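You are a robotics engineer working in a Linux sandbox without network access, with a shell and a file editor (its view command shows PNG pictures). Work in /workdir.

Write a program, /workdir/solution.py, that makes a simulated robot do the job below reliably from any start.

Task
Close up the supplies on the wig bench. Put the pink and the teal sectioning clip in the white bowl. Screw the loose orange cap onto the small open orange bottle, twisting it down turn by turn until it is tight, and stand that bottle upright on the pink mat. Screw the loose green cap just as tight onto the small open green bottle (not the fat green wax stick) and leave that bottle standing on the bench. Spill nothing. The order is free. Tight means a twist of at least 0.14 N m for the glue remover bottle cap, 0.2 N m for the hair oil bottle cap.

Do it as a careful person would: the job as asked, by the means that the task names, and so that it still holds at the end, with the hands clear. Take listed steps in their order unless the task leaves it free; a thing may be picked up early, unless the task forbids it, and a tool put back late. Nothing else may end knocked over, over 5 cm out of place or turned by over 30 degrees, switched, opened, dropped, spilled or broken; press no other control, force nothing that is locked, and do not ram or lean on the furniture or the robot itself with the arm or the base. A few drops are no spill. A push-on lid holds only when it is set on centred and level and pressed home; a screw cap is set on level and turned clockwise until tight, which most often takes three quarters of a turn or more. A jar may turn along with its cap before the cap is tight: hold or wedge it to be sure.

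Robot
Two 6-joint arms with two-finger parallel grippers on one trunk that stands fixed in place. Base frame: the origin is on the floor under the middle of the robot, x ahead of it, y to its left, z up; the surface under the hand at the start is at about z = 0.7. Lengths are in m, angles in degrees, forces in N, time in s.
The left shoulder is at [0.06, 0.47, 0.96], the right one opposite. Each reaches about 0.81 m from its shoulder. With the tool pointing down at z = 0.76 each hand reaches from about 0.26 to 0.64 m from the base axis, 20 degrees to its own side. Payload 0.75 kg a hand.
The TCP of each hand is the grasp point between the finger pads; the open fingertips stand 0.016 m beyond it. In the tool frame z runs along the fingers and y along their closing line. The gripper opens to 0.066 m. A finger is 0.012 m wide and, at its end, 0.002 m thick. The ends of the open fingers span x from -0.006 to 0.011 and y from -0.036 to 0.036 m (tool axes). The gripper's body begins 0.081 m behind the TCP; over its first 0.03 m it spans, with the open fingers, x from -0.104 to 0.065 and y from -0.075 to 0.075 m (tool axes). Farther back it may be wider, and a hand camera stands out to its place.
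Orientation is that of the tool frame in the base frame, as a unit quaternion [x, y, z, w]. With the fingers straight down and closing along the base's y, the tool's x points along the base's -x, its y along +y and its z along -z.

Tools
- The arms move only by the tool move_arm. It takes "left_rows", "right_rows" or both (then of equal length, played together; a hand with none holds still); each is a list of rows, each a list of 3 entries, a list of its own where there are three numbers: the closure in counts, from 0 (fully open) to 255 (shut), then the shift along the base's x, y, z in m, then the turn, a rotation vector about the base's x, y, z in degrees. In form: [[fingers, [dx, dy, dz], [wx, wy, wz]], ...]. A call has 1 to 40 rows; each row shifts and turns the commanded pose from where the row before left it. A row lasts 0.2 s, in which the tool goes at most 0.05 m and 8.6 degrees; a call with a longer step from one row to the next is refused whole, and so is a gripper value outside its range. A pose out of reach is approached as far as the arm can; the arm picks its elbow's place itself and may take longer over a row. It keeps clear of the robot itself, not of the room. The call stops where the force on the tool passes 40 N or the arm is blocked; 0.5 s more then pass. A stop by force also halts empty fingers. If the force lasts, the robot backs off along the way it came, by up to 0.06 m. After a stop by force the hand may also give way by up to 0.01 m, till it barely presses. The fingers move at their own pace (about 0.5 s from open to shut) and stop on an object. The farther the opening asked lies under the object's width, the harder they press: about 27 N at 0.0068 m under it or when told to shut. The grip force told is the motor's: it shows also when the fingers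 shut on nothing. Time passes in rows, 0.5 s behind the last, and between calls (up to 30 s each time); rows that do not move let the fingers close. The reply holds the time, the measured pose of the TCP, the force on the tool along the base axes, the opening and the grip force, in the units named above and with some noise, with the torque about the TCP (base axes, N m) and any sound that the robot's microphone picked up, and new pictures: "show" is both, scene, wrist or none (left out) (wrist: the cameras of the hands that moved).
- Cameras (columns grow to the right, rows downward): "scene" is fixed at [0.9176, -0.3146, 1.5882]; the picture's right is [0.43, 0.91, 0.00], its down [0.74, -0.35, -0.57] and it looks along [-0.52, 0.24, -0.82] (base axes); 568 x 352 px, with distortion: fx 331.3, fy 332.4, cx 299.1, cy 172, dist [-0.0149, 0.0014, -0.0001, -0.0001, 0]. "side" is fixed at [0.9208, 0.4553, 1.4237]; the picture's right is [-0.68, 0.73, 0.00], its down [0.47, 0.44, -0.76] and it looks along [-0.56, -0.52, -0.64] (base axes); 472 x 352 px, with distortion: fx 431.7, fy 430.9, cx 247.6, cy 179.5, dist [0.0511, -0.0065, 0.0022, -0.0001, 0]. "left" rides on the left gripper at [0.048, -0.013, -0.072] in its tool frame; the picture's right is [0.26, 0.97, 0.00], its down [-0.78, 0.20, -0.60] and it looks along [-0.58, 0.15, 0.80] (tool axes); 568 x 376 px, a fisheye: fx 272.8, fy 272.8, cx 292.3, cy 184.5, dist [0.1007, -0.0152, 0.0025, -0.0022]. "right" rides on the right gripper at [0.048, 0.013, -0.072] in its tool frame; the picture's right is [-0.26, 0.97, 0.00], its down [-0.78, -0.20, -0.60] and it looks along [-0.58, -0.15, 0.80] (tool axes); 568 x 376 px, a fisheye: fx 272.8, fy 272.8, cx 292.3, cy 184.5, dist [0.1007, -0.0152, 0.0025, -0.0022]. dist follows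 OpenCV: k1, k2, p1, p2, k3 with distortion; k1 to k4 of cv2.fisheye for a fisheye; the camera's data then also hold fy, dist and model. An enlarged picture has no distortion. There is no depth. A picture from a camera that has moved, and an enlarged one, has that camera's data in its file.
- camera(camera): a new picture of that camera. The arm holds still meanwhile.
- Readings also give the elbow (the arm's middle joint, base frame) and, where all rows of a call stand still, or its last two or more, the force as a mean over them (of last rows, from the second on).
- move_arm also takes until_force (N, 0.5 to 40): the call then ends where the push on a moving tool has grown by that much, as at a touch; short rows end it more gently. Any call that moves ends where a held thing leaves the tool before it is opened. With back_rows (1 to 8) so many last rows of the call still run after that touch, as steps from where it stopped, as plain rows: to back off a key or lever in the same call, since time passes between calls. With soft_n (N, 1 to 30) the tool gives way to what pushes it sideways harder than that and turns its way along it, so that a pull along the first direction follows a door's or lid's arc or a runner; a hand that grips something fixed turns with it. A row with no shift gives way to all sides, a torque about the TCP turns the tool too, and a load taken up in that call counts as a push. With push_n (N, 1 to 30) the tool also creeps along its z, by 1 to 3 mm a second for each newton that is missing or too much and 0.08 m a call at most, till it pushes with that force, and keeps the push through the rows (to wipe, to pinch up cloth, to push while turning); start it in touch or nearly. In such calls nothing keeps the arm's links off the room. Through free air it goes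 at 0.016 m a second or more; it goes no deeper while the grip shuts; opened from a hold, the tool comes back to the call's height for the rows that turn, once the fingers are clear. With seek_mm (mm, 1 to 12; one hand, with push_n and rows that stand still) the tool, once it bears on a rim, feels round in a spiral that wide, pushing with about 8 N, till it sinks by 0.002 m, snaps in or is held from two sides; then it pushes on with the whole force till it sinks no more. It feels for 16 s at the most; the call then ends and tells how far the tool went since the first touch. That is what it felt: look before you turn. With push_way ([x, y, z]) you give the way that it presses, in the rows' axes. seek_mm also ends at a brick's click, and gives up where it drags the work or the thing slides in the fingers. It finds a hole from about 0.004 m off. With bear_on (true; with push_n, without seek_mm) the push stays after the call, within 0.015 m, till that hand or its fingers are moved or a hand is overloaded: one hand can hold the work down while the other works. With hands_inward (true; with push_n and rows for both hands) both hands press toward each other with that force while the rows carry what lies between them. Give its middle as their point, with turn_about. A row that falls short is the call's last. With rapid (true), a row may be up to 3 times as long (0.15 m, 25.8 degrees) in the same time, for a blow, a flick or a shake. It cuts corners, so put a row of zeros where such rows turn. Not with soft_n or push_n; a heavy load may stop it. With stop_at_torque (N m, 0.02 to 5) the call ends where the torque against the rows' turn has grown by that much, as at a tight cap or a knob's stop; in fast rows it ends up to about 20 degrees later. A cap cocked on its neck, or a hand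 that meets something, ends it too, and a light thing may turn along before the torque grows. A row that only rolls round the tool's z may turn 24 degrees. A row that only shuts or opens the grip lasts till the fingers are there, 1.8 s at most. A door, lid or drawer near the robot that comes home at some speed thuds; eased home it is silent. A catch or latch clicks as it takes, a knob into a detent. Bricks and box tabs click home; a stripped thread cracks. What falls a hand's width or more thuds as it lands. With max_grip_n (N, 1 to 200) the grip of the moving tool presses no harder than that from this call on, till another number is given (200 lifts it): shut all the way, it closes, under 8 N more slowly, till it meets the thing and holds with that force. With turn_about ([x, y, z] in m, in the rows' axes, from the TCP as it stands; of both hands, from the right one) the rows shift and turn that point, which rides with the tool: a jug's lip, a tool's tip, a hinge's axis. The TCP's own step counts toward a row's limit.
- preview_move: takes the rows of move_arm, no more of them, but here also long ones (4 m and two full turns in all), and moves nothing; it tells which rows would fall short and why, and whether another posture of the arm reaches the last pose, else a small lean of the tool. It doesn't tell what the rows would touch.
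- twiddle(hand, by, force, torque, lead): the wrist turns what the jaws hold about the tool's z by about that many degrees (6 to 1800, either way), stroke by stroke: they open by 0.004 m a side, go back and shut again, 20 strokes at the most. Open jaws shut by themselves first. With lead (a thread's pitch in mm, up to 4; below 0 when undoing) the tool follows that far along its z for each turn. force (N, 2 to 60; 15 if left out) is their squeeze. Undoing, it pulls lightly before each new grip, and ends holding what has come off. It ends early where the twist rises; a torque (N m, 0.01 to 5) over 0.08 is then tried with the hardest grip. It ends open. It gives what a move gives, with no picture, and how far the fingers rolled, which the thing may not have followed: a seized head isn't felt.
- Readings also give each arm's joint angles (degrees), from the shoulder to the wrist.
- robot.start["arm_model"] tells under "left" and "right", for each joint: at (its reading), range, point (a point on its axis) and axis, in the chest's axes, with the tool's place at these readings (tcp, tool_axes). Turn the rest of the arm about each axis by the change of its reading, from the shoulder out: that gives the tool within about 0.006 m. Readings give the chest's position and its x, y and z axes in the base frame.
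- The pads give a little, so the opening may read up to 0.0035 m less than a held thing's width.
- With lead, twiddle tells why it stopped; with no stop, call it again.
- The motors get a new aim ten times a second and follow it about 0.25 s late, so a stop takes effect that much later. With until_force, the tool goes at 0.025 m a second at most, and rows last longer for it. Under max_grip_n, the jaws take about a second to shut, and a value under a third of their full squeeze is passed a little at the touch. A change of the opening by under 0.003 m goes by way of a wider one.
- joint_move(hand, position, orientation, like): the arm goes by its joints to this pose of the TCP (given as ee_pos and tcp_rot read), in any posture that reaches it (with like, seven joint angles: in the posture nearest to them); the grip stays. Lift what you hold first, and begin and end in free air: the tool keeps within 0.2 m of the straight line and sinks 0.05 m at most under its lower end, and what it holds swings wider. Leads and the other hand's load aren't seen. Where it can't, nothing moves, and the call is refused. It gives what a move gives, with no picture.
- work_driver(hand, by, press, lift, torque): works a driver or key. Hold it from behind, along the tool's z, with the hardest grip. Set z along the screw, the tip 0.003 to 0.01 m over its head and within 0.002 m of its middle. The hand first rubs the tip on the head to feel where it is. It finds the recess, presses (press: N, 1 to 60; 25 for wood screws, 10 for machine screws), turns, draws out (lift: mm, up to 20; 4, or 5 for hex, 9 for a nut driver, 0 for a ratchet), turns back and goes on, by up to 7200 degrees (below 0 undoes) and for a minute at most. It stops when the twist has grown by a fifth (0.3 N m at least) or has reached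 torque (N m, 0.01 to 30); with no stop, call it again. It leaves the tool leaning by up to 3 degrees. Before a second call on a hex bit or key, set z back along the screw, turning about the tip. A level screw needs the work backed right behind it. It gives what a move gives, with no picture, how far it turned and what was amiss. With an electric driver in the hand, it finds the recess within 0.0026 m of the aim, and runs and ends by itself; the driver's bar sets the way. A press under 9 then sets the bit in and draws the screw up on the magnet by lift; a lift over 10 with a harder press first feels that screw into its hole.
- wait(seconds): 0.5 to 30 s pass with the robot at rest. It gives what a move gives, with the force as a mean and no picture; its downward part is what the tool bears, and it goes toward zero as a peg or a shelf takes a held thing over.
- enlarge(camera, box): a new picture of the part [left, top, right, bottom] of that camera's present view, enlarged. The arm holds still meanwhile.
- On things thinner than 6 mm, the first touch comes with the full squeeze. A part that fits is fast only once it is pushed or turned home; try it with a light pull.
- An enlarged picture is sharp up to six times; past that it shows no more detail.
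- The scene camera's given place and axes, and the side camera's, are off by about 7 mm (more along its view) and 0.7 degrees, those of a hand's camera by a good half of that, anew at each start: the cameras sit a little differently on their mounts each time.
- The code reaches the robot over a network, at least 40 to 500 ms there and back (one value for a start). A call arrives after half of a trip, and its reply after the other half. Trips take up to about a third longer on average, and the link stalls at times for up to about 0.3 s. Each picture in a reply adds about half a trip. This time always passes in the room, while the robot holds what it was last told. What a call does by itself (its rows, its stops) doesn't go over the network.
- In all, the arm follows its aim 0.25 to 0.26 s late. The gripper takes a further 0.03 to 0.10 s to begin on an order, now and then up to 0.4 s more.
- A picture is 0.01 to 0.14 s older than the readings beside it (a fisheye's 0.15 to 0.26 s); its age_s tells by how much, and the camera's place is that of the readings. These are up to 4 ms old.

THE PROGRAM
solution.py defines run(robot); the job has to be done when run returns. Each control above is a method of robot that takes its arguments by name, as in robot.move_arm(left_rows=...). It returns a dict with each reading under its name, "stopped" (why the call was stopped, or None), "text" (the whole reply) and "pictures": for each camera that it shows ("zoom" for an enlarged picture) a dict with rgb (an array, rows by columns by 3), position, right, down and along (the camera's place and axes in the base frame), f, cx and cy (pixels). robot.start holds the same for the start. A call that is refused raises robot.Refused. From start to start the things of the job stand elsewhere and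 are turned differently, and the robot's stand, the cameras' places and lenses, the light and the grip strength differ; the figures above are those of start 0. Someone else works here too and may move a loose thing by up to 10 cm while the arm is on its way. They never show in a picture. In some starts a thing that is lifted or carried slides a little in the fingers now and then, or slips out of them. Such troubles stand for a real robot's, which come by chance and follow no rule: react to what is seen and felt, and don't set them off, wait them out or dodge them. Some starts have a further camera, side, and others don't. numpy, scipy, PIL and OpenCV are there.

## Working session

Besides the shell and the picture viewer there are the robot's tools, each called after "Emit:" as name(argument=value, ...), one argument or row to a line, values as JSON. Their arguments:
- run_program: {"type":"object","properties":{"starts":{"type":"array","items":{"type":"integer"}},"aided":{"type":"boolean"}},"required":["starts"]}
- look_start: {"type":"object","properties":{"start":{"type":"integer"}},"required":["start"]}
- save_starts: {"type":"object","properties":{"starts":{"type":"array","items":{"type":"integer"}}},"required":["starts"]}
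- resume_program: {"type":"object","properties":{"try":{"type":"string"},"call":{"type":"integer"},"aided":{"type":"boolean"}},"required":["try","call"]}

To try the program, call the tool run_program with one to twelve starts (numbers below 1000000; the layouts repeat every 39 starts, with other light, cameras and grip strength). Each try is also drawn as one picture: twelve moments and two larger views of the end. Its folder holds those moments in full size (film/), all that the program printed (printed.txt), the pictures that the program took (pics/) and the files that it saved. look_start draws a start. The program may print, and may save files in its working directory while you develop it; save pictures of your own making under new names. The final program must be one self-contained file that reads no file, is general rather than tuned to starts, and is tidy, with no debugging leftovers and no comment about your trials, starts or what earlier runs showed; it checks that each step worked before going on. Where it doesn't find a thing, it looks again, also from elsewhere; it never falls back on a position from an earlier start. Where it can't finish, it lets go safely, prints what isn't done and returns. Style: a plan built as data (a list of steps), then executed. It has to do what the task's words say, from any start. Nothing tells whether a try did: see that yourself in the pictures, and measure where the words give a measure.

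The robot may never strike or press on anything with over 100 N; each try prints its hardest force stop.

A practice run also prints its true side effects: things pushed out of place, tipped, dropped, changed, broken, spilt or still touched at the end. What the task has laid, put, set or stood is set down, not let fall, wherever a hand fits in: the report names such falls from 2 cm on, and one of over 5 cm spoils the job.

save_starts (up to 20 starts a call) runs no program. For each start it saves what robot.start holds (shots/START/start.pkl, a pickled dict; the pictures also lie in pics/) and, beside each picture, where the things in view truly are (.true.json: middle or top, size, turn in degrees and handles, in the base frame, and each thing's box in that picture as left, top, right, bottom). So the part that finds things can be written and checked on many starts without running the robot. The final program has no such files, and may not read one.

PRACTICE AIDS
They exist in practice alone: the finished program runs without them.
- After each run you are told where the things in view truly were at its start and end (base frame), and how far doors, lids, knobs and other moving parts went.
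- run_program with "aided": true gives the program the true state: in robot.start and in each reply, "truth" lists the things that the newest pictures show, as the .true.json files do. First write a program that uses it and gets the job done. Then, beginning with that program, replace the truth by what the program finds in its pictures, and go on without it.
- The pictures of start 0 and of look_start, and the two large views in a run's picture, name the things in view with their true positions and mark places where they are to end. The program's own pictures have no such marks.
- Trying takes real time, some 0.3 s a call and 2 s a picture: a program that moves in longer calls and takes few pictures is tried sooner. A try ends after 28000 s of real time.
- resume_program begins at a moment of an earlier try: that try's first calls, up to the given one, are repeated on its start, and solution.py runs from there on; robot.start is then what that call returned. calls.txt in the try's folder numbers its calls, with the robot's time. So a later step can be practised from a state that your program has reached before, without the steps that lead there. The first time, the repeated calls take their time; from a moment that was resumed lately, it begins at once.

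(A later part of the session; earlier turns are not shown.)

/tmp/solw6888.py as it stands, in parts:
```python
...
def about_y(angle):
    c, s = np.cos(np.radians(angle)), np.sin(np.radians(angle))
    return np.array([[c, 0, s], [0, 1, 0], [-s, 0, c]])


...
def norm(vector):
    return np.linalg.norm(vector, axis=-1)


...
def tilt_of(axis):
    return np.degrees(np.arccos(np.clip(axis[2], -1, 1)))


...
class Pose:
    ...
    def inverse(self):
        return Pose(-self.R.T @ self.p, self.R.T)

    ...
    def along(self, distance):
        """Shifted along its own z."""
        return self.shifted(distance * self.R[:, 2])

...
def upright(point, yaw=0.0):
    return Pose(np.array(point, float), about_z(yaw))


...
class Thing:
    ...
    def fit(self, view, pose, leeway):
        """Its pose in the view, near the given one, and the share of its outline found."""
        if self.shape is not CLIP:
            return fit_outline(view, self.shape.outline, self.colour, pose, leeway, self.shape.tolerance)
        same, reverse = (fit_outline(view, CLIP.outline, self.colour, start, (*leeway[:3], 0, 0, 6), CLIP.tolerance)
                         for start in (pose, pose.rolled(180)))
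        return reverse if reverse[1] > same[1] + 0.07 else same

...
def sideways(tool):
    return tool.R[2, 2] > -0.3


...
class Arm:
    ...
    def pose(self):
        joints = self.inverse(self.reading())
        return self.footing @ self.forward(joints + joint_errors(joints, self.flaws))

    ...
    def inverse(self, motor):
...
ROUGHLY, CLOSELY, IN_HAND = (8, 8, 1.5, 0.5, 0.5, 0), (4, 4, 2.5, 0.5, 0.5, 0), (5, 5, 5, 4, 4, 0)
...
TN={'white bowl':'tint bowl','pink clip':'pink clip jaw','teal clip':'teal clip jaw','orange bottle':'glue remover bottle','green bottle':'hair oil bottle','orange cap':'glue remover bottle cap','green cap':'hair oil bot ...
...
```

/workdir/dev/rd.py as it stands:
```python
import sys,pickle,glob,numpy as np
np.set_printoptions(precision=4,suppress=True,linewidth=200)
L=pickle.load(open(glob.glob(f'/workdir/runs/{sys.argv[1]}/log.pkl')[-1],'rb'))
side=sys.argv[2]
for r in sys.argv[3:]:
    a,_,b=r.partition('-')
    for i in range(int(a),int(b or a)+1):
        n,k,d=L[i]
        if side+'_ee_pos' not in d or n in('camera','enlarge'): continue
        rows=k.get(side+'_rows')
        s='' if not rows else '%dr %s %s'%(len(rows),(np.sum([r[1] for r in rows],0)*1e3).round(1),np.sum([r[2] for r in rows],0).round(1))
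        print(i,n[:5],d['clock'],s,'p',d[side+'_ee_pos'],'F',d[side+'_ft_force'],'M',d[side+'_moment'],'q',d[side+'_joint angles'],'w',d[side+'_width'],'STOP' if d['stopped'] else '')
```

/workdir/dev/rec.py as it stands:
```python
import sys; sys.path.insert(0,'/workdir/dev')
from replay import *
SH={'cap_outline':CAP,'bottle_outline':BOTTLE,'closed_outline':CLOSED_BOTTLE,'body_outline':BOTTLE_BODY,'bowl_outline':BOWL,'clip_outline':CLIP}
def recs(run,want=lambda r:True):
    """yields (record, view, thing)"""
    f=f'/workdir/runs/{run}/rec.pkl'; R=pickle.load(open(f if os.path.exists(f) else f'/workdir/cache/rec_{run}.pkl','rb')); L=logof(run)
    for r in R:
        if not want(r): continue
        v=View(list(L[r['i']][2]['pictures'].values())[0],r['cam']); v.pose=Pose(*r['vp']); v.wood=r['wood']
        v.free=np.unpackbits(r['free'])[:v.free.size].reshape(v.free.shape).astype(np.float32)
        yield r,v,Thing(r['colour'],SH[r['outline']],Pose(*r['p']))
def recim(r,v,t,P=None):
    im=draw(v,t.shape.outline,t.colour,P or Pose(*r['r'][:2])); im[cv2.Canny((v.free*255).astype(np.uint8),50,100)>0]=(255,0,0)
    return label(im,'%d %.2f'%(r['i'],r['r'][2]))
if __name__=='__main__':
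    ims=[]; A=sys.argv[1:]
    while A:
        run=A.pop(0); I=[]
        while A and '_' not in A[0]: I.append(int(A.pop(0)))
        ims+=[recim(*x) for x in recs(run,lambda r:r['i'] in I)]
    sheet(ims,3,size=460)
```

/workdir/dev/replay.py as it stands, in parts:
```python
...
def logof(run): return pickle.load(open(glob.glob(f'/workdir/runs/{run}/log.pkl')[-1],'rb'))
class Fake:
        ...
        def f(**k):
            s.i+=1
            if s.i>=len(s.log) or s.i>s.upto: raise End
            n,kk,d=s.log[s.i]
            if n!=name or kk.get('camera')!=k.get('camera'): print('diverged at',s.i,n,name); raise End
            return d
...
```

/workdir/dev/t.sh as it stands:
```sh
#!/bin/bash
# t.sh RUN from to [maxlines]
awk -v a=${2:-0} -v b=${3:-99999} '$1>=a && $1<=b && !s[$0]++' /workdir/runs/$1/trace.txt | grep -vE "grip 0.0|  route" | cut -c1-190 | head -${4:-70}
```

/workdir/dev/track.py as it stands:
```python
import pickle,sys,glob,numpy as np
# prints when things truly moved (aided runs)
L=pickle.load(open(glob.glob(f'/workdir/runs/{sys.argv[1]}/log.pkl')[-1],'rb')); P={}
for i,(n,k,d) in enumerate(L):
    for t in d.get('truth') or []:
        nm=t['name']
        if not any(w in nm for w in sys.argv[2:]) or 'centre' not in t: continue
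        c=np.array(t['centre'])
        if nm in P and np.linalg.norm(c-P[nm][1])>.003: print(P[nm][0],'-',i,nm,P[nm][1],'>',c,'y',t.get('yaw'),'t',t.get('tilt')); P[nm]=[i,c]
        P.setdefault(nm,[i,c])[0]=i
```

Emit:
run_program(
  starts=[53,71,55,63,50,74],
  aided=true,
)

```text
start 53: the program ran to its end; ended at 745 s after 618 calls; force stops 0; side effects: none; picture: runs/029_start53/film.png
truly, at the start (base frame, m): sectioning clip middle [0.303, -0.161, 0.705], turned -165.0 degrees; tint bowl middle [0.397, -0.383, 0.729], turned 51.0 degrees; sectioning clip middle [0.286, -0.638, 0.705], turned -79.0 degrees; glue remover bottle middle [0.571, -0.207, 0.746], turned 122.0 degrees; heat mat top [0.68, -0.57, 0.703], turned 82.0 degrees; hair oil bottle middle [0.573, -0.365, 0.746], turned 67.0 degrees; pink clip jaw middle [0.303, -0.161, 0.712], turned to -0.0 degrees (shut 0.0, open 28.0); teal clip jaw middle [0.286, -0.638, 0.712], turned to -0.0 degrees (shut 0.0, open 28.0); tint brush middle [0.533, 0.125, 0.703], turned -87.0 degrees; sectioning clip middle [0.569, -0.09, 0.705], turned -1.0 degrees; black clip jaw middle [0.568, -0.09, 0.712], turned to -0.0 degrees (shut 0.0, open 28.0); hot comb cord middle [0.535, -0.671, 0.716]; sponge middle [0.615, 0.15, 0.716]; hair oil bottle cap middle [0.63, -0.35, 0.708], turned -90.0 degrees
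truly, at the end (base frame, m): sectioning clip middle [0.401, -0.372, 0.734], turned -167.0 degrees; tint bowl middle [0.396, -0.383, 0.729], turned 52.0 degrees; sectioning clip middle [0.391, -0.395, 0.734], turned 13.0 degrees; glue remover bottle middle [0.67, -0.585, 0.749], turned 92.0 degrees; heat mat top [0.68, -0.57, 0.703], turned 82.0 degrees; hair oil bottle middle [0.546, -0.359, 0.746], turned 56.0 degrees; pink clip jaw middle [0.399, -0.373, 0.74], turned to -0.0 degrees (shut 0.0, open 28.0); teal clip jaw middle [0.393, -0.394, 0.74], turned to -0.0 degrees (shut 0.0, open 28.0); hair oil bottle cap middle [0.546, -0.359, 0.789], turned -2.0 degrees; kitchen scale tare button middle [0.514, 0.595, 0.799], slid to -0.0 (shut 0.0, open 0.002); lid middle [0.7, 0.37, 0.828], turned -90.0 degrees; clay mask jar middle [0.7, 0.37, 0.805], turned -90.0 degrees; dial middle [0.71, 0.51, 0.828], turned to 0.0 degrees (shut 0.0, open 355.0); kitchen timer middle [0.71, 0.51, 0.797], turned -90.0 degrees; kitchen scale middle [0.6, 0.65, 0.789], turned -90.0 degrees; sponge middle [0.615, 0.15, 0.716]
truly, parts that move: pink clip jaw turns from 0 (shut) to 28 (open) degrees: -0 at the start, -0 to -0 on the way, -0 at the end; teal clip jaw turns from 0 (shut) to 28 (open) degrees: -0 at the start, -0 to -0 on the way, -0 at the end; black clip jaw turns from 0 (shut) to 28 (open) degrees: -0 at the start, -0 to -0 on the way, -0 at the end; dial turns from 0 (shut) to 355 (open) degrees: 0 at the start, 0 to 0 on the way, 0 at the end; kitchen scale tare button slides from 0 (shut) to 2 (open) mm: -0 at the start, -0 to -0 on the way, -0 at the end; green wax stick twist base turns from 0 (shut) to 540 (open) degrees: -0 at the start, -0 to -0 on the way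, -0 at the end; hot comb dial turns from 0 (shut) to 240 (open) degrees: 0 at the start, 0 to 0 on the way, 0 at the end; tweezers arm turns from 0 (shut) to 6 (open) degrees: -0 at the start, -0 to -0 on the way, -0 at the end
Done: put the pink clip in the bowl.
Done: put the teal clip in the bowl.
Done: screw the orange cap tight.
Done: stand the orange bottle on the mat.
Done: screw the green cap tight.
Done: leave the green bottle standing near its place.
Twist measured on the orange cap: 0.22 N m.
Twist measured on the green cap: 0.29 N m.

start 71: the program ran to its end; ended at 796 s after 646 calls; force stops 0; side effects: none; picture: runs/029_start71/film.png
truly, at the start (base frame, m): sectioning clip middle [0.322, 0.194, 0.705], turned -142.0 degrees; tint bowl middle [0.373, 0.089, 0.729], turned 127.0 degrees; sectioning clip middle [0.403, -0.074, 0.705], turned 28.0 degrees; glue remover bottle middle [0.32, 0.343, 0.746], turned 120.0 degrees; heat mat top [0.672, 0.219, 0.703], turned 127.0 degrees; hair oil bottle middle [0.453, 0.213, 0.746], turned 74.0 degrees; wax stick cap middle [0.375, 0.559, 0.806], turned -33.0 degrees; green hair wax stick middle [0.375, 0.559, 0.758], turned -33.0 degrees; teal clip jaw middle [0.403, -0.074, 0.712], turned to -0.0 degrees (shut 0.0, open 28.0); spray trigger middle [0.439, 0.712, 0.847], turned to -0.0 degrees (shut 0.0, open 22.0); black clip jaw middle [0.254, 0.479, 0.712], turned to -0.0 degrees (shut 0.0, open 28.0); lace glue bottle cap middle [0.283, 0.707, 0.788], turned -50.0 degrees; sectioning clip middle [0.254, 0.48, 0.705], turned 44.0 degrees; pink clip jaw middle [0.323, 0.194, 0.712], turned to -0.0 degrees (shut 0.0, open 28.0); green wax stick twist base middle [0.375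, 0.559, 0.706], turned to -0.0 degrees (shut 0.0, open 540.0); glue remover bottle cap middle [0.431, 0.403, 0.708], turned -45.0 degrees
truly, at the end (base frame, m): sectioning clip middle [0.372, 0.079, 0.733], turned 136.0 degrees; tint bowl middle [0.373, 0.09, 0.729], turned 127.0 degrees; sectioning clip middle [0.374, 0.1, 0.733], turned -45.0 degrees; glue remover bottle middle [0.647, 0.245, 0.749], turned 79.0 degrees; heat mat top [0.672, 0.219, 0.703], turned 127.0 degrees; hair oil bottle middle [0.437, 0.211, 0.746], turned 67.0 degrees; hair oil bottle cap middle [0.437, 0.211, 0.789], turned 55.0 degrees; wax stick cap middle [0.375, 0.559, 0.806], turned -33.0 degrees; green hair wax stick middle [0.375, 0.559, 0.758], turned -33.0 degrees; glue remover bottle cap middle [0.647, 0.245, 0.791], turned 81.0 degrees; black clip jaw middle [0.254, 0.479, 0.712], turned to -0.0 degrees (shut 0.0, open 28.0); sectioning clip middle [0.254, 0.48, 0.705], turned 44.0 degrees; teal clip jaw middle [0.375, 0.097, 0.739], turned to -0.0 degrees (shut 0.0, open 28.0); green wax stick twist base middle [0.375, 0.559, 0.706], turned to -0.0 degrees (shut 0.0, open 540.0); pink clip jaw middle [0.371, 0.081, 0.739], turned to -0.0 degrees (shut 0.0, open 28.0); spray trigger middle [0.439, 0.712, 0.847], turned to -0.0 degrees (shut 0.0, open 22.0)
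truly, parts that move: teal clip jaw turns from 0 (shut) to 28 (open) degrees: -0 at the start, -0 to -0 on the way, -0 at the end; spray trigger turns from 0 (shut) to 22 (open) degrees: -0 at the start, -0 to -0 on the way, -0 at the end; black clip jaw turns from 0 (shut) to 28 (open) degrees: -0 at the start, -0 to -0 on the way, -0 at the end; pink clip jaw turns from 0 (shut) to 28 (open) degrees: -0 at the start, -0 to -0 on the way, -0 at the end; green wax stick twist base turns from 0 (shut) to 540 (open) degrees: -0 at the start, -0 to -0 on the way, -0 at the end; hot comb dial turns from 0 (shut) to 240 (open) degrees: 0 at the start, 0 to 0 on the way, 0 at the end; tweezers arm turns from 0 (shut) to 6 (open) degrees: -0 at the start, -0 to -0 on the way, -0 at the end; dryer switch slides from 0 (shut) to 12 (open) mm: 0 at the start, 0 to 0 on the way, 0 at the end
Trying to put the pink clip in the bowl: the pink clip lies the other way round.
Trying to put the teal clip in the bowl: the teal clip does not show where it should be.
Done: put the pink clip in the bowl.
Done: put the teal clip in the bowl.
Done: screw the orange cap tight.
Done: stand the orange bottle on the mat.
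Done: screw the green cap tight.
Done: leave the green bottle standing near its place.
Twist measured on the orange cap: 0.25 N m.
Twist measured on the green cap: 0.32 N m.

start 55: the program ran to its end; ended at 1143 s after 797 calls; force stops 0; side effects: glue remover tipped; spilled 20 ml or g; something was spilt; picture: runs/029_start55/film.png
truly, at the start (base frame, m): sectioning clip middle [0.423, 0.042, 0.705], turned -121.0 degrees; tint bowl middle [0.368, -0.127, 0.729], turned -135.0 degrees; sectioning clip middle [0.229, -0.224, 0.705], turned 66.0 degrees; glue remover bottle middle [0.541, -0.153, 0.746], turned -166.0 degrees; heat mat top [0.502, -0.46, 0.703], turned 37.0 degrees; hair oil bottle middle [0.499, -0.289, 0.746], turned 11.0 degrees; pink clip jaw middle [0.423, 0.043, 0.712], turned to -0.0 degrees (shut 0.0, open 28.0); teal clip jaw middle [0.229, -0.224, 0.712], turned to -0.0 degrees (shut 0.0, open 28.0); hot comb cord middle [0.322, -0.43, 0.716]; hot comb dial middle [0.267, -0.514, 0.732], turned to 0.0 degrees (shut 0.0, open 240.0); electric hot comb middle [0.258, -0.532, 0.716], turned -134.0 degrees; silicone heat mat middle [0.502, -0.46, 0.701], turned 37.0 degrees; dryer switch middle [0.313, -0.705, 0.732], slid to 0.0 (shut 0.0, open 0.012); hair dryer middle [0.374, -0.692, 0.734], turned 45.0 degrees; edge brush middle [0.644, -0.51, 0.708], turned -125.0 degrees
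truly, at the end (base frame, m): sectioning clip middle [0.373, -0.155, 0.733], turned 142.0 degrees; tint bowl middle [0.372, -0.147, 0.729], turned -128.0 degrees; sectioning clip middle [0.368, -0.127, 0.736], turned -21.0 degrees; glue remover bottle middle [0.412, -0.031, 0.717], turned 137.0 degrees; heat mat top [0.502, -0.46, 0.703], turned 37.0 degrees; hair oil bottle middle [0.517, -0.266, 0.746], turned 21.0 degrees; hair oil bottle cap middle [0.517, -0.266, 0.789], turned 12.0 degrees; silicone heat mat middle [0.502, -0.46, 0.701], turned 37.0 degrees; hot comb cord middle [0.322, -0.43, 0.716]; edge brush middle [0.644, -0.51, 0.708], turned -125.0 degrees; hot comb dial middle [0.267, -0.514, 0.732], turned to 0.0 degrees (shut 0.0, open 240.0); electric hot comb middle [0.258, -0.532, 0.716], turned -134.0 degrees; hair lock middle [0.773, -0.669, 0.89]; chin strap middle [0.828, -0.597, 0.924]; steel tweezers middle [0.564, -0.701, 0.704], turned -157.0 degrees; hair dryer middle [0.374, -0.692, 0.734], turned 45.0 degrees
truly, parts that move: pink clip jaw turns from 0 (shut) to 28 (open) degrees: -0 at the start, -0 to 0.5 on the way, -0 at the end; teal clip jaw turns from 0 (shut) to 28 (open) degrees: -0 at the start, -0 to 0.3 on the way, -0 at the end; hot comb dial turns from 0 (shut) to 240 (open) degrees: 0 at the start, 0 to 0 on the way, 0 at the end; dryer switch slides from 0 (shut) to 12 (open) mm: 0 at the start, 0 to 0 on the way, 0 at the end; black clip jaw turns from 0 (shut) to 28 (open) degrees: -0 at the start, -0 to -0 on the way, -0 at the end; green wax stick twist base turns from 0 (shut) to 540 (open) degrees: -0 at the start, -0 to -0 on the way, -0 at the end
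Trying to put the teal clip in the bowl: the right hand finds no free way.
Trying to put the teal clip in the bowl: the right hand finds no free way.
Trying to screw the orange cap tight: the right hand met something.
While letting go: the right hand met something.
While letting go: the right hand met something.
Trying to screw the orange cap tight: the orange bottle is not to be seen.
Trying to screw the orange cap tight: the orange bottle is not to be seen.
Trying to stand the orange bottle on the mat: the orange bottle is not to be seen.
Trying to stand the orange bottle on the mat: the orange bottle is not to be seen.
Done: put the pink clip in the bowl.
Done: put the teal clip in the bowl.
NOT DONE: screw the orange cap tight.
NOT DONE: stand the orange bottle on the mat.
Done: screw the green cap tight.
Done: leave the green bottle standing near its place.
Twist measured on the green cap: 0.28 N m.

start 63: the program ran to its end; ended at 834 s after 715 calls; force stops 0; side effects: none; picture: runs/029_start63/film.png
truly, at the start (base frame, m): sectioning clip middle [0.512, 0.013, 0.705], turned -65.0 degrees; tint bowl middle [0.339, -0.135, 0.729], turned 43.0 degrees; sectioning clip middle [0.24, -0.208, 0.705], turned 122.0 degrees; glue remover bottle middle [0.653, -0.163, 0.746], turned 56.0 degrees; heat mat top [0.502, -0.46, 0.703], turned 37.0 degrees; hair oil bottle middle [0.449, -0.259, 0.747], turned 116.0 degrees; hot comb cord middle [0.276, -0.422, 0.716]; hot comb dial middle [0.266, -0.513, 0.732], turned to 0.0 degrees (shut 0.0, open 240.0); electric hot comb middle [0.257, -0.53, 0.716], turned -135.0 degrees; silicone heat mat middle [0.502, -0.46, 0.701], turned 37.0 degrees; teal clip jaw middle [0.24, -0.208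, 0.712], turned to -0.0 degrees (shut 0.0, open 28.0); pink clip jaw middle [0.512, 0.014, 0.712], turned to -0.0 degrees (shut 0.0, open 28.0); dryer switch middle [0.313, -0.705, 0.732], slid to 0.0 (shut 0.0, open 0.012); hair dryer middle [0.374, -0.692, 0.734], turned 45.0 degrees
truly, at the end (base frame, m): sectioning clip middle [0.333, -0.144, 0.733], turned 10.0 degrees; tint bowl middle [0.338, -0.135, 0.729], turned 43.0 degrees; sectioning clip middle [0.342, -0.125, 0.733], turned -169.0 degrees; glue remover bottle middle [0.502, -0.463, 0.749], turned 61.0 degrees; heat mat top [0.502, -0.46, 0.703], turned 37.0 degrees; hair oil bottle middle [0.463, -0.26, 0.746], turned 138.0 degrees; hair oil bottle cap middle [0.463, -0.26, 0.789], turned -17.0 degrees; glue remover bottle cap middle [0.502, -0.463, 0.791], turned -75.0 degrees; hot comb cord middle [0.306, -0.447, 0.716]; silicone heat mat middle [0.502, -0.46, 0.701], turned 37.0 degrees; hot comb dial middle [0.27, -0.518, 0.732], turned to 0.0 degrees (shut 0.0, open 240.0); pink clip jaw middle [0.335, -0.143, 0.739], turned to -0.0 degrees (shut 0.0, open 28.0); teal clip jaw middle [0.34, -0.127, 0.739], turned to -0.0 degrees (shut 0.0, open 28.0); electric hot comb middle [0.257, -0.532, 0.716], turned -152.0 degrees; edge brush middle [0.644, -0.51, 0.708], turned -125.0 degrees
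truly, parts that move: hot comb dial turns from 0 (shut) to 240 (open) degrees: 0 at the start, 0 to 0 on the way, 0 at the end; teal clip jaw turns from 0 (shut) to 28 (open) degrees: -0 at the start, -0 to -0 on the way, -0 at the end; pink clip jaw turns from 0 (shut) to 28 (open) degrees: -0 at the start, -0 to 1.1 on the way, -0 at the end; dryer switch slides from 0 (shut) to 12 (open) mm: 0 at the start, 0 to 0 on the way, 0 at the end; black clip jaw turns from 0 (shut) to 28 (open) degrees: -0 at the start, -0 to -0 on the way, -0 at the end; green wax stick twist base turns from 0 (shut) to 540 (open) degrees: -0 at the start, -0 to -0 on the way, -0 at the end; tweezers arm turns from 0 (shut) to 6 (open) degrees: -0 at the start, -0 to -0 on the way, -0 at the end
Trying to put the pink clip in the bowl: the pink clip does not show where it should be.
Trying to put the teal clip in the bowl: the teal clip does not show where it should be.
Done: put the pink clip in the bowl.
Done: put the teal clip in the bowl.
Done: screw the orange cap tight.
Done: stand the orange bottle on the mat.
Done: screw the green cap tight.
Done: leave the green bottle standing near its place.
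Twist measured on the orange cap: 0.24 N m.
Twist measured on the green cap: 0.32 N m.

start 50: the program ran to its end; ended at 677 s after 626 calls; force stops 0; side effects: none; picture: runs/029_start50/film.png
truly, at the start (base frame, m): sectioning clip middle [0.339, 0.124, 0.705], turned -171.0 degrees; tint bowl middle [0.299, 0.004, 0.729], turned 178.0 degrees; sectioning clip middle [0.276, -0.172, 0.705], turned -77.0 degrees; glue remover bottle middle [0.476, 0.144, 0.746], turned -146.0 degrees; heat mat top [0.63, -0.12, 0.703], turned 82.0 degrees; hair oil bottle middle [0.509, 0.072, 0.746], turned -104.0 degrees; teal clip jaw middle [0.276, -0.172, 0.712], turned to -0.0 degrees (shut 0.0, open 28.0); pink clip jaw middle [0.34, 0.124, 0.712], turned to -0.0 degrees (shut 0.0, open 28.0); hot comb cord middle [0.485, -0.221, 0.716]; black clip jaw middle [0.518, 0.36, 0.712], turned to -0.0 degrees (shut 0.0, open 28.0); glue remover bottle cap middle [0.59, 0.18, 0.708], turned -90.0 degrees; sectioning clip middle [0.519, 0.36, 0.705], turned -1.0 degrees; wax stick cap middle [0.66, 0.33, 0.806], turned -78.0 degrees; hair oil bottle cap middle [0.58, 0.1, 0.708], turned -90.0 degrees; hot comb dial middle [0.501, -0.325, 0.732], turned to 0.0 degrees (shut 0.0, open 240.0); green hair wax stick middle [0.66, 0.33, 0.758], turned -78.0 degrees
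truly, at the end (base frame, m): sectioning clip middle [0.312, 0.0, 0.734], turned 116.0 degrees; tint bowl middle [0.3, 0.002, 0.729], turned 175.0 degrees; sectioning clip middle [0.293, 0.019, 0.735], turned -125.0 degrees; glue remover bottle middle [0.628, -0.127, 0.749], turned -171.0 degrees; heat mat top [0.63, -0.12, 0.703], turned 82.0 degrees; hair oil bottle middle [0.467, 0.075, 0.746], turned -122.0 degrees; hot comb dial middle [0.501, -0.325, 0.732], turned to 0.0 degrees (shut 0.0, open 240.0); electric hot comb middle [0.507, -0.343, 0.716], turned -90.0 degrees; black clip jaw middle [0.518, 0.36, 0.712], turned to -0.0 degrees (shut 0.0, open 28.0); sectioning clip middle [0.519, 0.36, 0.705], turned -1.0 degrees; hot comb cord middle [0.485, -0.221, 0.716]; wax stick cap middle [0.66, 0.33, 0.806], turned -78.0 degrees; tint brush middle [0.483, 0.575, 0.703], turned -87.0 degrees; hair oil bottle cap middle [0.467, 0.075, 0.789], turned -16.0 degrees; green hair wax stick middle [0.66, 0.33, 0.758], turned -78.0 degrees; glue remover bottle cap middle [0.628, -0.127, 0.791], turned -78.0 degrees
truly, parts that move: teal clip jaw turns from 0 (shut) to 28 (open) degrees: -0 at the start, -0 to -0 on the way, -0 at the end; pink clip jaw turns from 0 (shut) to 28 (open) degrees: -0 at the start, -0 to -0 on the way, -0 at the end; black clip jaw turns from 0 (shut) to 28 (open) degrees: -0 at the start, -0 to -0 on the way, -0 at the end; hot comb dial turns from 0 (shut) to 240 (open) degrees: 0 at the start, 0 to 0 on the way, 0 at the end; green wax stick twist base turns from 0 (shut) to 540 (open) degrees: -0 at the start, -0 to -0 on the way, -0 at the end; dryer switch slides from 0 (shut) to 12 (open) mm: 0 at the start, 0 to 0 on the way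, 0 at the end; tweezers arm turns from 0 (shut) to 6 (open) degrees: -0 at the start, -0 to -0 on the way, -0 at the end
Done: put the pink clip in the bowl.
Done: put the teal clip in the bowl.
Done: screw the orange cap tight.
Done: stand the orange bottle on the mat.
Done: screw the green cap tight.
Done: leave the green bottle standing near its place.
Twist measured on the orange cap: 0.24 N m.
Twist measured on the green cap: 0.32 N m.

start 74: the program ran to its end; ended at 678 s after 574 calls; force stops 0; side effects: none; picture: runs/029_start74/film.png
truly, at the start (base frame, m): sectioning clip middle [0.399, 0.26, 0.705], turned 76.0 degrees; tint bowl middle [0.292, 0.066, 0.729], turned -58.0 degrees; sectioning clip middle [0.293, -0.075, 0.705], turned -178.0 degrees; glue remover bottle middle [0.524, 0.137, 0.746], turned 74.0 degrees; heat mat top [0.63, -0.12, 0.703], turned 82.0 degrees; hair oil bottle middle [0.493, 0.054, 0.746], turned -21.0 degrees; teal clip jaw middle [0.293, -0.075, 0.712], turned to -0.0 degrees (shut 0.0, open 28.0); pink clip jaw middle [0.399, 0.26, 0.712], turned to -0.0 degrees (shut 0.0, open 28.0); hot comb cord middle [0.458, -0.243, 0.717]; black clip jaw middle [0.519, 0.359, 0.712], turned to -0.0 degrees (shut 0.0, open 28.0); sectioning clip middle [0.519, 0.359, 0.705], turned -1.0 degrees; wax stick cap middle [0.66, 0.33, 0.806], turned -78.0 degrees; glue remover bottle cap middle [0.59, 0.18, 0.708], turned -90.0 degrees; hair oil bottle cap middle [0.58, 0.1, 0.708], turned -90.0 degrees; green hair wax stick middle [0.66, 0.33, 0.758], turned -78.0 degrees; hot comb dial middle [0.5, -0.325, 0.732], turned to 0.0 degrees (shut 0.0, open 240.0)
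truly, at the end (base frame, m): sectioning clip middle [0.274, 0.051, 0.736], turned 114.0 degrees; tint bowl middle [0.286, 0.066, 0.729], turned -62.0 degrees; sectioning clip middle [0.306, 0.064, 0.735], turned 118.0 degrees; glue remover bottle middle [0.622, -0.12, 0.749], turned 82.0 degrees; heat mat top [0.63, -0.12, 0.703], turned 82.0 degrees; hair oil bottle middle [0.427, 0.017, 0.746], turned -30.0 degrees; hot comb dial middle [0.5, -0.325, 0.732], turned to 0.0 degrees (shut 0.0, open 240.0); electric hot comb middle [0.507, -0.343, 0.716], turned -90.0 degrees; hot comb cord middle [0.458, -0.244, 0.716]; black clip jaw middle [0.519, 0.359, 0.712], turned to -0.0 degrees (shut 0.0, open 28.0); sectioning clip middle [0.519, 0.359, 0.705], turned -1.0 degrees; wax stick cap middle [0.66, 0.33, 0.806], turned -78.0 degrees; tint brush middle [0.483, 0.575, 0.703], turned -87.0 degrees; green hair wax stick middle [0.66, 0.33, 0.758], turned -78.0 degrees; teal clip jaw middle [0.304, 0.067, 0.741], turned to -0.0 degrees (shut 0.0, open 28.0); hot comb plug middle [0.55, -0.6, 0.742], turned -90.0 degrees
truly, parts that move: teal clip jaw turns from 0 (shut) to 28 (open) degrees: -0 at the start, -0 to -0 on the way, -0 at the end; pink clip jaw turns from 0 (shut) to 28 (open) degrees: -0 at the start, -0 to -0 on the way, -0 at the end; black clip jaw turns from 0 (shut) to 28 (open) degrees: -0 at the start, -0 to -0 on the way, -0 at the end; hot comb dial turns from 0 (shut) to 240 (open) degrees: 0 at the start, 0 to 0 on the way, 0 at the end; green wax stick twist base turns from 0 (shut) to 540 (open) degrees: -0 at the start, -0 to -0 on the way, -0 at the end; tweezers arm turns from 0 (shut) to 6 (open) degrees: -0 at the start, -0 to -0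 on the way, -0 at the end; dryer switch slides from 0 (shut) to 12 (open) mm: 0 at the start, 0 to 0 on the way, 0 at the end
Trying to screw the orange cap tight: joint_move was refused: it found no way there; nothing moved.
Done: put the pink clip in the bowl.
Done: put the teal clip in the bowl.
Done: screw the orange cap tight.
Done: stand the orange bottle on the mat.
Done: screw the green cap tight.
Done: leave the green bottle standing near its place.
Twist measured on the orange cap: 0.24 N m.
Twist measured on the green cap: 0.33 N m.
```

```bash
cd /workdir; cat > dev/v.sh <<'E'
#!/bin/bash
# short overview
grep -E "XX|feel|!!|drawing|> bring|station" /workdir/runs/$1/trace.txt | awk -v a=${2:-0} -v b=${3:-99999} '$1>=a && $1<=b' | sed 's/  */ /g; s/\] w .*/]/; s/, /,/g' | cut -c1-${4:-190}
E
chmod +x dev/v.sh; dev/v.sh 029_start55 0 480; python dev/track.py 029_start55 "glue remover bottle" bowl teal | head -50
```

```text
38 > bring pink clip [96] white bowl
72 > bring teal clip [19] white bowl
84 !! move_arm None right hand out of reach,approached as far as the arm can: row 1 (row 1: the arm would meet the robot's body; short by 0.003 m and 1.0 degrees)
85 !! move_arm None right hand out of reach,approached as far as the arm can: row 1 (row 1: the arm would meet the robot's body; short by 0.005 m and 1.0 degrees)
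86 !! move_arm None right hand out of reach,approached as far as the arm can: row 1 (row 1: the arm would meet the robot's body; short by 0.006 m and 1.0 degrees)
89 XX route right (0.3658 -0.1279 0.7928 y15 l0) the right hand finds no free way
93 !! move_arm None right hand out of reach,approached as far as the arm can: row 1 (row 1: the arm would meet the robot's body; short by 0.006 m and 0.0 degrees)
112 > bring teal clip [19] white bowl
128 XX route right (0.3739 -0.1344 0.7925 y-30 l-0) the right hand finds no free way
151 > bring teal clip [19] white bowl
188 station orange bottle orange cap 2.64 (0.4242 -0.0338 0.7000 y-54 t0) holder left 3s
188 station orange bottle orange cap green bottle 2.64 (0.4242 -0.0338 0.7000 y-54 t0) holder left 3s
188 > bring orange bottle [[0 (0.4242 -0.0338 0.7000 y-54 t0)]]
207 XX settle (0.4260 -0.0317 0.7606 y51 l15) 0.002 0.04 the right hand met something
212 XX settle (0.4380 -0.0257 0.7606 y50 l15) 0.002 0.04 the right hand met something
218 XX settle (0.4380 -0.0257 0.7606 y50 l15) 0.002 0.04 the right hand met something
60 - 61 tint bowl [ 0.368 -0.127  0.729] > [ 0.37  -0.13   0.729] y -135.0 t 0
128 - 129 teal clip jaw [ 0.229 -0.224  0.712] > [ 0.231 -0.221  0.712] y None t None
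168 - 169 teal clip jaw [ 0.231 -0.221  0.712] > [ 0.232 -0.223  0.804] y None t None
169 - 170 teal clip jaw [ 0.232 -0.223  0.804] > [ 0.287 -0.169  0.802] y None t None
170 - 171 teal clip jaw [ 0.287 -0.169  0.802] > [ 0.361 -0.111  0.802] y None t None
171 - 172 teal clip jaw [ 0.361 -0.111  0.802] > [ 0.358 -0.114  0.779] y None t None
174 - 175 tint bowl [ 0.37  -0.13   0.729] > [ 0.371 -0.132  0.731] y -133.0 t 4
174 - 175 teal clip jaw [ 0.358 -0.114  0.779] > [ 0.368 -0.113  0.758] y None t None
175 - 176 tint bowl [ 0.371 -0.132  0.731] > [ 0.369 -0.134  0.729] y -130.0 t 1
175 - 176 teal clip jaw [ 0.368 -0.113  0.758] > [ 0.362 -0.111  0.755] y None t None
177 - 178 tint bowl [ 0.369 -0.134  0.729] > [ 0.372 -0.136  0.729] y -130.0 t 1
177 - 178 teal clip jaw [ 0.362 -0.111  0.755] > [ 0.365 -0.113  0.754] y None t None
179 - 180 teal clip jaw [ 0.365 -0.113  0.754] > [ 0.368 -0.11   0.753] y None t None
182 - 183 tint bowl [ 0.372 -0.136  0.729] > [ 0.37  -0.143  0.729] y -128.0 t 0
182 - 183 teal clip jaw [ 0.368 -0.11   0.753] > [ 0.368 -0.116  0.743] y None t None
183 - 184 tint bowl [ 0.37  -0.143  0.729] > [ 0.372 -0.148  0.729] y -128.0 t 0
183 - 184 teal clip jaw [ 0.368 -0.116  0.743] > [ 0.37  -0.127  0.742] y None t None
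200 - 201 glue remover bottle [ 0.541 -0.153  0.746] > [ 0.54  -0.153  0.776] y -166.0 t 0
201 - 202 glue remover bottle [ 0.54  -0.153  0.776] > [ 0.486 -0.087  0.75 ] y -153.0 t 5
202 - 203 glue remover bottle [ 0.486 -0.087  0.75 ] > [ 0.43 -0.02  0.75] y -144.0 t 5
203 - 204 glue remover bottle [ 0.43 -0.02  0.75] > [ 0.432 -0.018  0.748] y -144.0 t 7
206 - 207 glue remover bottle [ 0.432 -0.018  0.748] > [ 0.436 -0.015  0.748] y -144.0 t 11
207 - 208 glue remover bottle [ 0.436 -0.015  0.748] > [ 0.44  -0.015  0.761] y -145.0 t 7
208 - 209 glue remover bottle [ 0.44  -0.015  0.761] > [ 0.446 -0.014  0.748] y -146.0 t 15
212 - 213 glue remover bottle [ 0.446 -0.014  0.748] > [ 0.447 -0.013  0.762] y -146.0 t 17
213 - 214 glue remover bottle [ 0.447 -0.013  0.762] > [ 0.44  -0.022  0.761] y -146.0 t 19
214 - 215 glue remover bottle [ 0.44  -0.022  0.761] > [ 0.443 -0.018  0.747] y -147.0 t 26
217 - 218 glue remover bottle [ 0.443 -0.018  0.747] > [ 0.446 -0.014  0.746] y -148.0 t 32
218 - 219 glue remover bottle [ 0.446 -0.014  0.746] > [ 0.443 -0.015  0.756] y -148.0 t 34
219 - 220 glue remover bottle [ 0.443 -0.015  0.756] > [ 0.444 -0.018  0.762] y -148.0 t 34
220 - 221 glue remover bottle [ 0.444 -0.018  0.762] > [ 0.44  -0.021  0.763] y -149.0 t 35
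221 - 222 glue remover bottle [ 0.44  -0.021  0.763] > [ 0.439 -0.02   0.744] y -150.0 t 39
225 - 226 glue remover bottle [ 0.439 -0.02   0.744] > [ 0.441 -0.018  0.742] y -152.0 t 45
228 - 229 glue remover bottle [ 0.441 -0.018  0.742] > [ 0.439 -0.021  0.742] y -152.0 t 45
231 - 232 glue remover bottle [ 0.439 -0.021  0.742] > [ 0.433 -0.028  0.725] y 173.0 t 78
232 - 233 glue remover bottle [ 0.433 -0.028  0.725] > [ 0.429 -0.032  0.724] y 163.0 t 82
233 - 234 glue remover bottle [ 0.429 -0.032  0.724] > [ 0.426 -0.035  0.722] y 161.0 t 83
234 - 235 glue remover bottle [ 0.426 -0.035  0.722] > [ 0.414 -0.028  0.717] y 136.0 t 90
235 - 236 glue remover bottle [ 0.414 -0.028  0.717] > [ 0.412 -0.031  0.717] y 137.0 t 90
```

```bash
cd /workdir && dev/t.sh 029_start55 188 222 | sed 's/  */ /g' | cut -c1-200; python dev/rd.py 029_start55 right 197-210
```

```text
188 view right -> _ 0.72 [ 0. -0.8 -1.2 -0.2 -0.6 -0.5] > [ 0. -0.2 -0.6 -0.1 -0.4 -0.2] 
188 shows_inside teal clip -> True true [0.37, -0.128, 0.742] yNone tNone 
188 > screw_on orange cap orange bottle 0.14
188 station orange bottle orange cap 2.64 (0.4242 -0.0338 0.7000 y-54 t0) holder left 3s
188 station orange bottle orange cap green bottle 2.64 (0.4242 -0.0338 0.7000 y-54 t0) holder left 3s
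188 > bring orange bottle [[0 (0.4242 -0.0338 0.7000 y-54 t0)]]
188 transfer orange bottle [[0 (0.4242 -0.0338 0.7000 y-54 t0)]] [left right] [] -> [right (0.5348 -0.1638 0.7000 y33 t0) (0.0019 0.0000 0.0526 y0 l15)] 
188 > take right orange bottle (0.0019 0.0000 0.0526 y0 l15)
191 view right -> _ 0.79 [-0.4 0.5 -0.2 0.1 0.1 0.2] > [-0.3 0.3 -0.1 0. 0.1 0.1] 
192 fit (0.5348 -0.1638 0.7000 y33 t0) [6] -> [(0.5350 -0.1646 0.7014 y33 t0) 1] right orange bottle true [0.541, -0.153, 0.746] y-166.0 t0 
195 settle (0.5289 -0.1685 0.7864 y33 l15) 0.003 -> None right e[1.2 0.6 3.1] 0.6 
196 fit (0.5350 -0.1646 0.7000 y33 t0) [6] -> [(0.5346 -0.1648 0.7008 y33 t0) 0.856] right orange bottle true [0.541, -0.153, 0.746] y-166.0 t0 
198 settle (0.5358 -0.1639 0.7535 y33 l15) -> None right e[ 0.5 -0. -0.3] 0.4 
199 fit (0.5346 -0.1648 0.7000 y33 t0) [6] -> [(0.5345 -0.1649 0.7005 y33 t1) 0.704] right orange bottle true [0.541, -0.153, 0.746] y-166.0 t0 
200 grip 0 -> None right w0.0322 f22.1 
200 > put right [[0 (0.4242 -0.0338 0.7000 y-54 t0)]] None
200 > carry right [[0 (0.4242 -0.0338 0.7000 y-54 t0)]] []
206 fit (0.4263 -0.0298 0.7276 y50 t1) [6] -> [(0.4170 -0.0337 0.7173 y50 t2) 0.336] right orange bottle true [0.433, -0.018, 0.748] y-144.0 t7 
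207 XX settle (0.4260 -0.0317 0.7606 y51 l15) 0.002 0.04 the right hand met something
207 > start_over
207 > put right [1133]
207 > carry right [1133] []
211 fit (0.4422 -0.0237 0.7282 y49 t1) [6] -> [(0.4407 -0.0238 0.7166 y49 t6) 0.461] right orange bottle true [0.447, -0.014, 0.748] y-146.0 t15 
212 XX settle (0.4380 -0.0257 0.7606 y50 l15) 0.002 0.04 the right hand met something
212 > put right [1133]
212 > carry right [1133] []
217 fit (0.4407 -0.0252 0.7254 y49 t1) [6] -> [(0.4379 -0.0295 0.7145 y49 t2) 0.327] right orange bottle true [0.444, -0.018, 0.747] y-147.0 t27 
218 XX settle (0.4380 -0.0257 0.7606 y50 l15) 0.002 0.04 the right hand met something
218 > put right [1133]
218 > carry right [1133] []
197 move_ 288.5 8r [  6.8   6.  -45.1] [-0.6 -0.1  1. ] p [0.5427, -0.1507, 0.752] F [-15.0, -9.5, 7.1] M [-0.21, 0.43, -0.1] q [33.8, 50.8, 0.0, 71.3, -1.5, 42.1, -0.7] w 0.0601 
198 move_ 289.6 1r [ 1.3 -0.7 10.5] [ 0.6 -0.4 -0.5] p [0.5428, -0.1505, 0.7521] F [4.2, 3.4, -1.3] M [-0.19, 0.1, 0.05] q [33.8, 50.8, 0.0, 71.2, -1.5, 42.1, -0.7] w 0.0601 
200 move_ 291.7 1r [0. 0. 0.] [0. 0. 0.] p [0.5427, -0.1505, 0.7519] F [3.1, 2.2, 0.1] M [-0.17, 0.07, 0.01] q [33.8, 50.8, 0.0, 71.3, -1.5, 42.0, -0.7] w 0.0322 
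201 move_ 293.5 4r [ 4.2  3.3 46.6] [ 1.2 -1.5 -0.2] p [0.5418, -0.1504, 0.7813] F [-0.6, -0.3, -10.3] M [0.14, -0.37, 0.04] q [33.8, 47.6, 0.0, 71.2, -1.1, 45.5, -0.9] w 0.0322 
202 move_ 296.0 8r [-61.8  63.7 -28.1] [-2.   2.1  8.9] p [0.4883, -0.0846, 0.7809] F [-15.7, -14.1, 2.6] M [0.36, -0.26, 0.0] q [42.3, 47.3, 0.0, 71.9, -1.1, 45.2, -1.1] w 0.032 
203 move_ 298.5 8r [-56.2  67.1   1.1] [-0.2  0.5  8.7] p [0.432, -0.017, 0.7817] F [-13.1, -15.7, 3.5] M [0.01, -0.16, 0.01] q [50.9, 49.3, 0.0, 67.6, -1.0, 47.9, -1.3] w 0.032 
204 move_ 299.9 2r [  3.5  -1.5 -12.2] [ 0.2 -0.  -0. ] p [0.4341, -0.0141, 0.7786] F [-13.1, -13.6, 9.8] M [-0.49, 0.28, 0.04] q [50.8, 50.0, 0.0, 67.2, -0.7, 47.0, -1.8] w 0.032 
205 move_ 301.2 1r [ 1.1  3.5 17.4] [ 0.9 -0.9  0.1] p [0.4346, -0.0143, 0.779] F [4.1, 5.9, 0.1] M [-0.29, 0.22, 0.0] q [50.8, 50.0, 0.0, 67.0, -0.9, 47.1, -1.7] w 0.032 
207 move_ 303.7 4r [ -4.7 -10.6 -39.7] [-2.   1.9 -0.2] p [0.4382, -0.0105, 0.7781] F [1.5, 2.7, 20.2] M [-0.42, 0.29, -0.01] q [50.7, 50.1, 0.0, 67.3, -0.6, 44.9, -1.8] w 0.0321 
208 move_ 305.5 4r [14.3 17.1 75.1] [ 4.9 -4.1 -0. ] p [0.4417, -0.0117, 0.7938] F [6.3, 7.6, -8.8] M [0.15, -0.22, 0.02] q [50.3, 48.8, 0.0, 66.7, -0.5, 46.9, -2.1] w 0.0319 
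209 move_ 307.2 4r [  0.8  -9.7 -61. ] [-4.8  3.7 -0.8] p [0.4501, -0.0089, 0.7795] F [-12.7, -13.8, 11.9] M [0.38, -0.04, -0.07] q [50.0, 52.5, 0.0, 61.9, -0.8, 49.0, -1.4] w 0.032 
210 move_ 308.3 1r [ 3.8  7.2 25.8] [ 2.1 -1.6  0.1] p [0.4504, -0.0089, 0.7797] F [10.4, 12.9, 0.4] M [-0.34, 0.14, 0.0] q [50.0, 52.6, 0.0, 61.9, -0.8, 49.1, -1.5] w 0.032 
```

```bash
cd /workdir && cat > dev/slips.py <<'E'
import sys; sys.path.insert(0,'/workdir/dev')
from replay import *
for run in sys.argv[1:]:
    run=run.strip('/').split('/')[-1]
    try: L=logof(run)
    except Exception: continue
    last={}
    for i,(n,k,d) in enumerate(L):
        if 'left_ee_pos' not in d: continue
        for side in ('left','right'):
            if d[side+'_gripper_force']<10: last.pop(side,None); continue
            P=Pose(np.array(d[side+'_ee_pos']),Rotation.from_quat(d[side+'_tcp_rot']).as_matrix())
            C={t['name']:P.inverse()(np.array(t['centre'])) for t in d.get('truth') or [] if t['name'] in TN.values()}
            if side not in last:
                if C:
                    m=min(C,key=lambda m:norm(C[m]))
                    if norm(C[m])<.06: last[side]=m,C[m],i,d['clock'],P
            elif last[side][0] in C:
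                m,c,j,t0,P0=last[side]
                if norm(C[m]-c)>.007 and not sideways(P): print(run,side,m,j,i,((C[m]-c)*1e3).round(),'w',d[side+'_width'],'t',round(d['clock']-t0,1),'moved',(P.p-P0.p).round(3),'z%.3f'%P.p[2])
                last[side]=m,C[m],i,t0,P0
    del L
E
python dev/slips.py runs/01[6-9]* runs/02*; python dev/rec.py 029_start55 199 206 211
```

```text
018_start1 right teal clip jaw 141 142 [0. 7. 4.] w 0.0122 t 5.0 moved [0.147 0.098 0.08 ] z0.797
018_start12 left pink clip jaw 48 49 [7. 6. 3.] w 0.0136 t 6.7 moved [-0.074 -0.249  0.088] z0.803
020_start1 right teal clip jaw 89 90 [ 6. 11.  4.] w 0.0108 t 7.9 moved [0.107 0.068 0.068] z0.785
020_start1 right teal clip jaw 213 214 [-5.  2. -6.] w 0.014 t 5.7 moved [0.106 0.126 0.066] z0.781
020_start1 right teal clip jaw 217 219 [  4.   4. -12.] w 0.013 t 13.1 moved [-0.037  0.123  0.047] z0.762
020_start1 right teal clip jaw 219 220 [-38.   9.  96.] w 0.0 t 15.6 moved [-0.042  0.127  0.112] z0.827
020_start12 left pink clip jaw 49 50 [6. 6. 3.] w 0.0136 t 6.3 moved [-0.071 -0.245  0.087] z0.802
026_start12 left pink clip jaw 48 49 [ 6. -4.  1.] w 0.0136 t 9.8 moved [-0.031 -0.339  0.09 ] z0.807
026_start12 right teal clip jaw 88 90 [ 4. -7.  1.] w 0.0109 t 16.2 moved [-0.076  0.076  0.035] z0.755
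027_start46 left pink clip jaw 58 59 [-2.  8.  3.] w 0.011 t 12.2 moved [-0.124 -0.126  0.097] z0.818
027_start46 left teal clip jaw 88 89 [-6.  9.  1.] w 0.0118 t 9.9 moved [-0.132  0.028  0.089] z0.815
027_start46 left teal clip jaw 89 90 [-5. -9. -1.] w 0.0122 t 13.5 moved [-0.241  0.007  0.09 ] z0.816
027_start46 left glue remover bottle 184 185 [7. 2. 1.] w 0.0327 t 8.1 moved [-0.075 -0.276  0.062] z0.814
027_start46 left hair oil bottle 591 592 [ 8.  2. -0.] w 0.0319 t 9.0 moved [-0.131 -0.227  0.032] z0.785
027_start64 right teal clip jaw 80 81 [ 8.  1. -1.] w 0.0118 t 11.1 moved [-0.091  0.117  0.097] z0.819
028_start85 left glue remover bottle 192 193 [ 3.  1. 15.] w 0.032 t 4.5 moved [ 0.064 -0.141  0.016] z0.768
028_start85 left glue remover bottle 193 194 [ 8. -1.  4.] w 0.032 t 7.7 moved [ 0.124 -0.284  0.02 ] z0.772
029_start53 right hair oil bottle 585 586 [ 2.  1. 13.] w 0.0319 t 1.4 moved [-0.001 -0.001  0.013] z0.762
029_start55 right glue remover bottle 201 202 [ 7.  1. 25.] w 0.032 t 4.3 moved [-0.054  0.066  0.029] z0.781
029_start55 right glue remover bottle 231 232 [ 3. -0. -8.] w 0.0322 t 47.7 moved [-0.098  0.138 -0.007] z0.745
```

View /workdir/view/a.png

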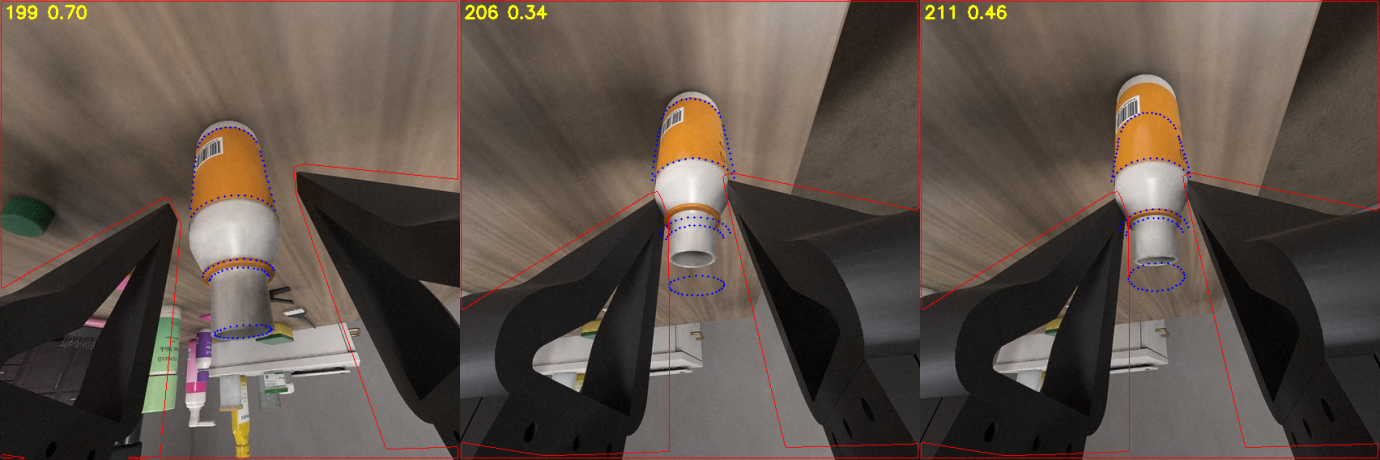

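```bash
cd /workdir && cat > /tmp/t5.py <<'E'
import sys,time; sys.path.insert(0,'/workdir/dev')
from rec import *
for run in sorted(os.listdir('/workdir/runs')):
    if run[:3]<'028': continue
    o=[]
    for r,v,t in recs(run,lambda r:r['shape']=='bottle' and tuple(r['leeway'])==IN_HAND):
        o.append('%d:%.2f/%.0f'%(r['i'],r['r'][2],1e3*(r['r'][0][2]-r['p'][0][2])))
        if r['r'][2]<.65:
            t0=time.time(); piv=upright([0,0,.055])
            F=[(*t.fit(v,t.pose.along(-s)@piv@Pose(np.zeros(3),about_y(a))@piv.inverse(),IN_HAND),s,a) for s in (0,.012,.024) for a in (0,-12,12)]
            P,sup,s,a=max(F,key=lambda f:f[1])
            o.append('[-> %.2f s%.0f a%d z%.3f t%.0f true %.3f t%s %.0fs]'%(sup,s*1e3,a,P.along(.0465).p[2],tilt_of(P.R[:,2]),r['true']['centre'][2],r['true']['tilt'],time.time()-t0))
    print(run,*o)
E
python /tmp/t5.py
```

```text
028_start44 146:0.69/1 357:0.95/0 387:0.71/0
028_start47 120:0.72/1 329:0.83/-5 358:0.71/1 570:0.86/-3
028_start85 196:0.84/-17 206:0.87/-6 418:0.88/1 446:0.72/0
028_start88 125:0.73/0 334:0.87/-3 371:0.65/0 [-> 0.65 s0 a0 z0.763 t0 true 0.765 t2 1s] 584:0.87/0
029_start50 127:0.61/0 [-> 0.70 s12 a12 z0.759 t4 true 0.765 t1 1s] 161:0.76/-0 379:0.88/-0 410:0.67/0
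029_start53 119:0.66/1 332:0.74/-9 361:0.60/0 [-> 0.70 s0 a12 z0.761 t2 true 0.762 t0 1s] 590:0.52/-8 [-> 0.94 s12 a0 z0.748 t1 true 0.747 t0 2s] 599:0.97/-7
029_start55 206:0.34/-10 [-> 0.79 s12 a12 z0.749 t6 true 0.748 t7 2s] 211:0.46/-12 [-> 0.71 s12 a12 z0.748 t14 true 0.748 t15 2s] 217:0.33/-11 [-> 0.50 s12 a12 z0.749 t15 true 0.747 t27 1s] 224:0.22/-8 [-> 0.36 s12 a0 z0.745 t7 true 0.743 t40 1s] 532:0.68/-7 734:0.87/-0
029_start63 255:0.78/0 466:0.95/0 494:0.72/0 696:0.90/0
029_start71 174:0.79/0 378:0.85/-0 408:0.56/0 [-> 0.71 s0 a12 z0.761 t3 true 0.763 t1 2s] 627:0.83/2
029_start74 149:0.88/1 352:0.77/0 382:0.64/1 [-> 0.75 s0 a12 z0.760 t2 true 0.768 t1 1s]
```

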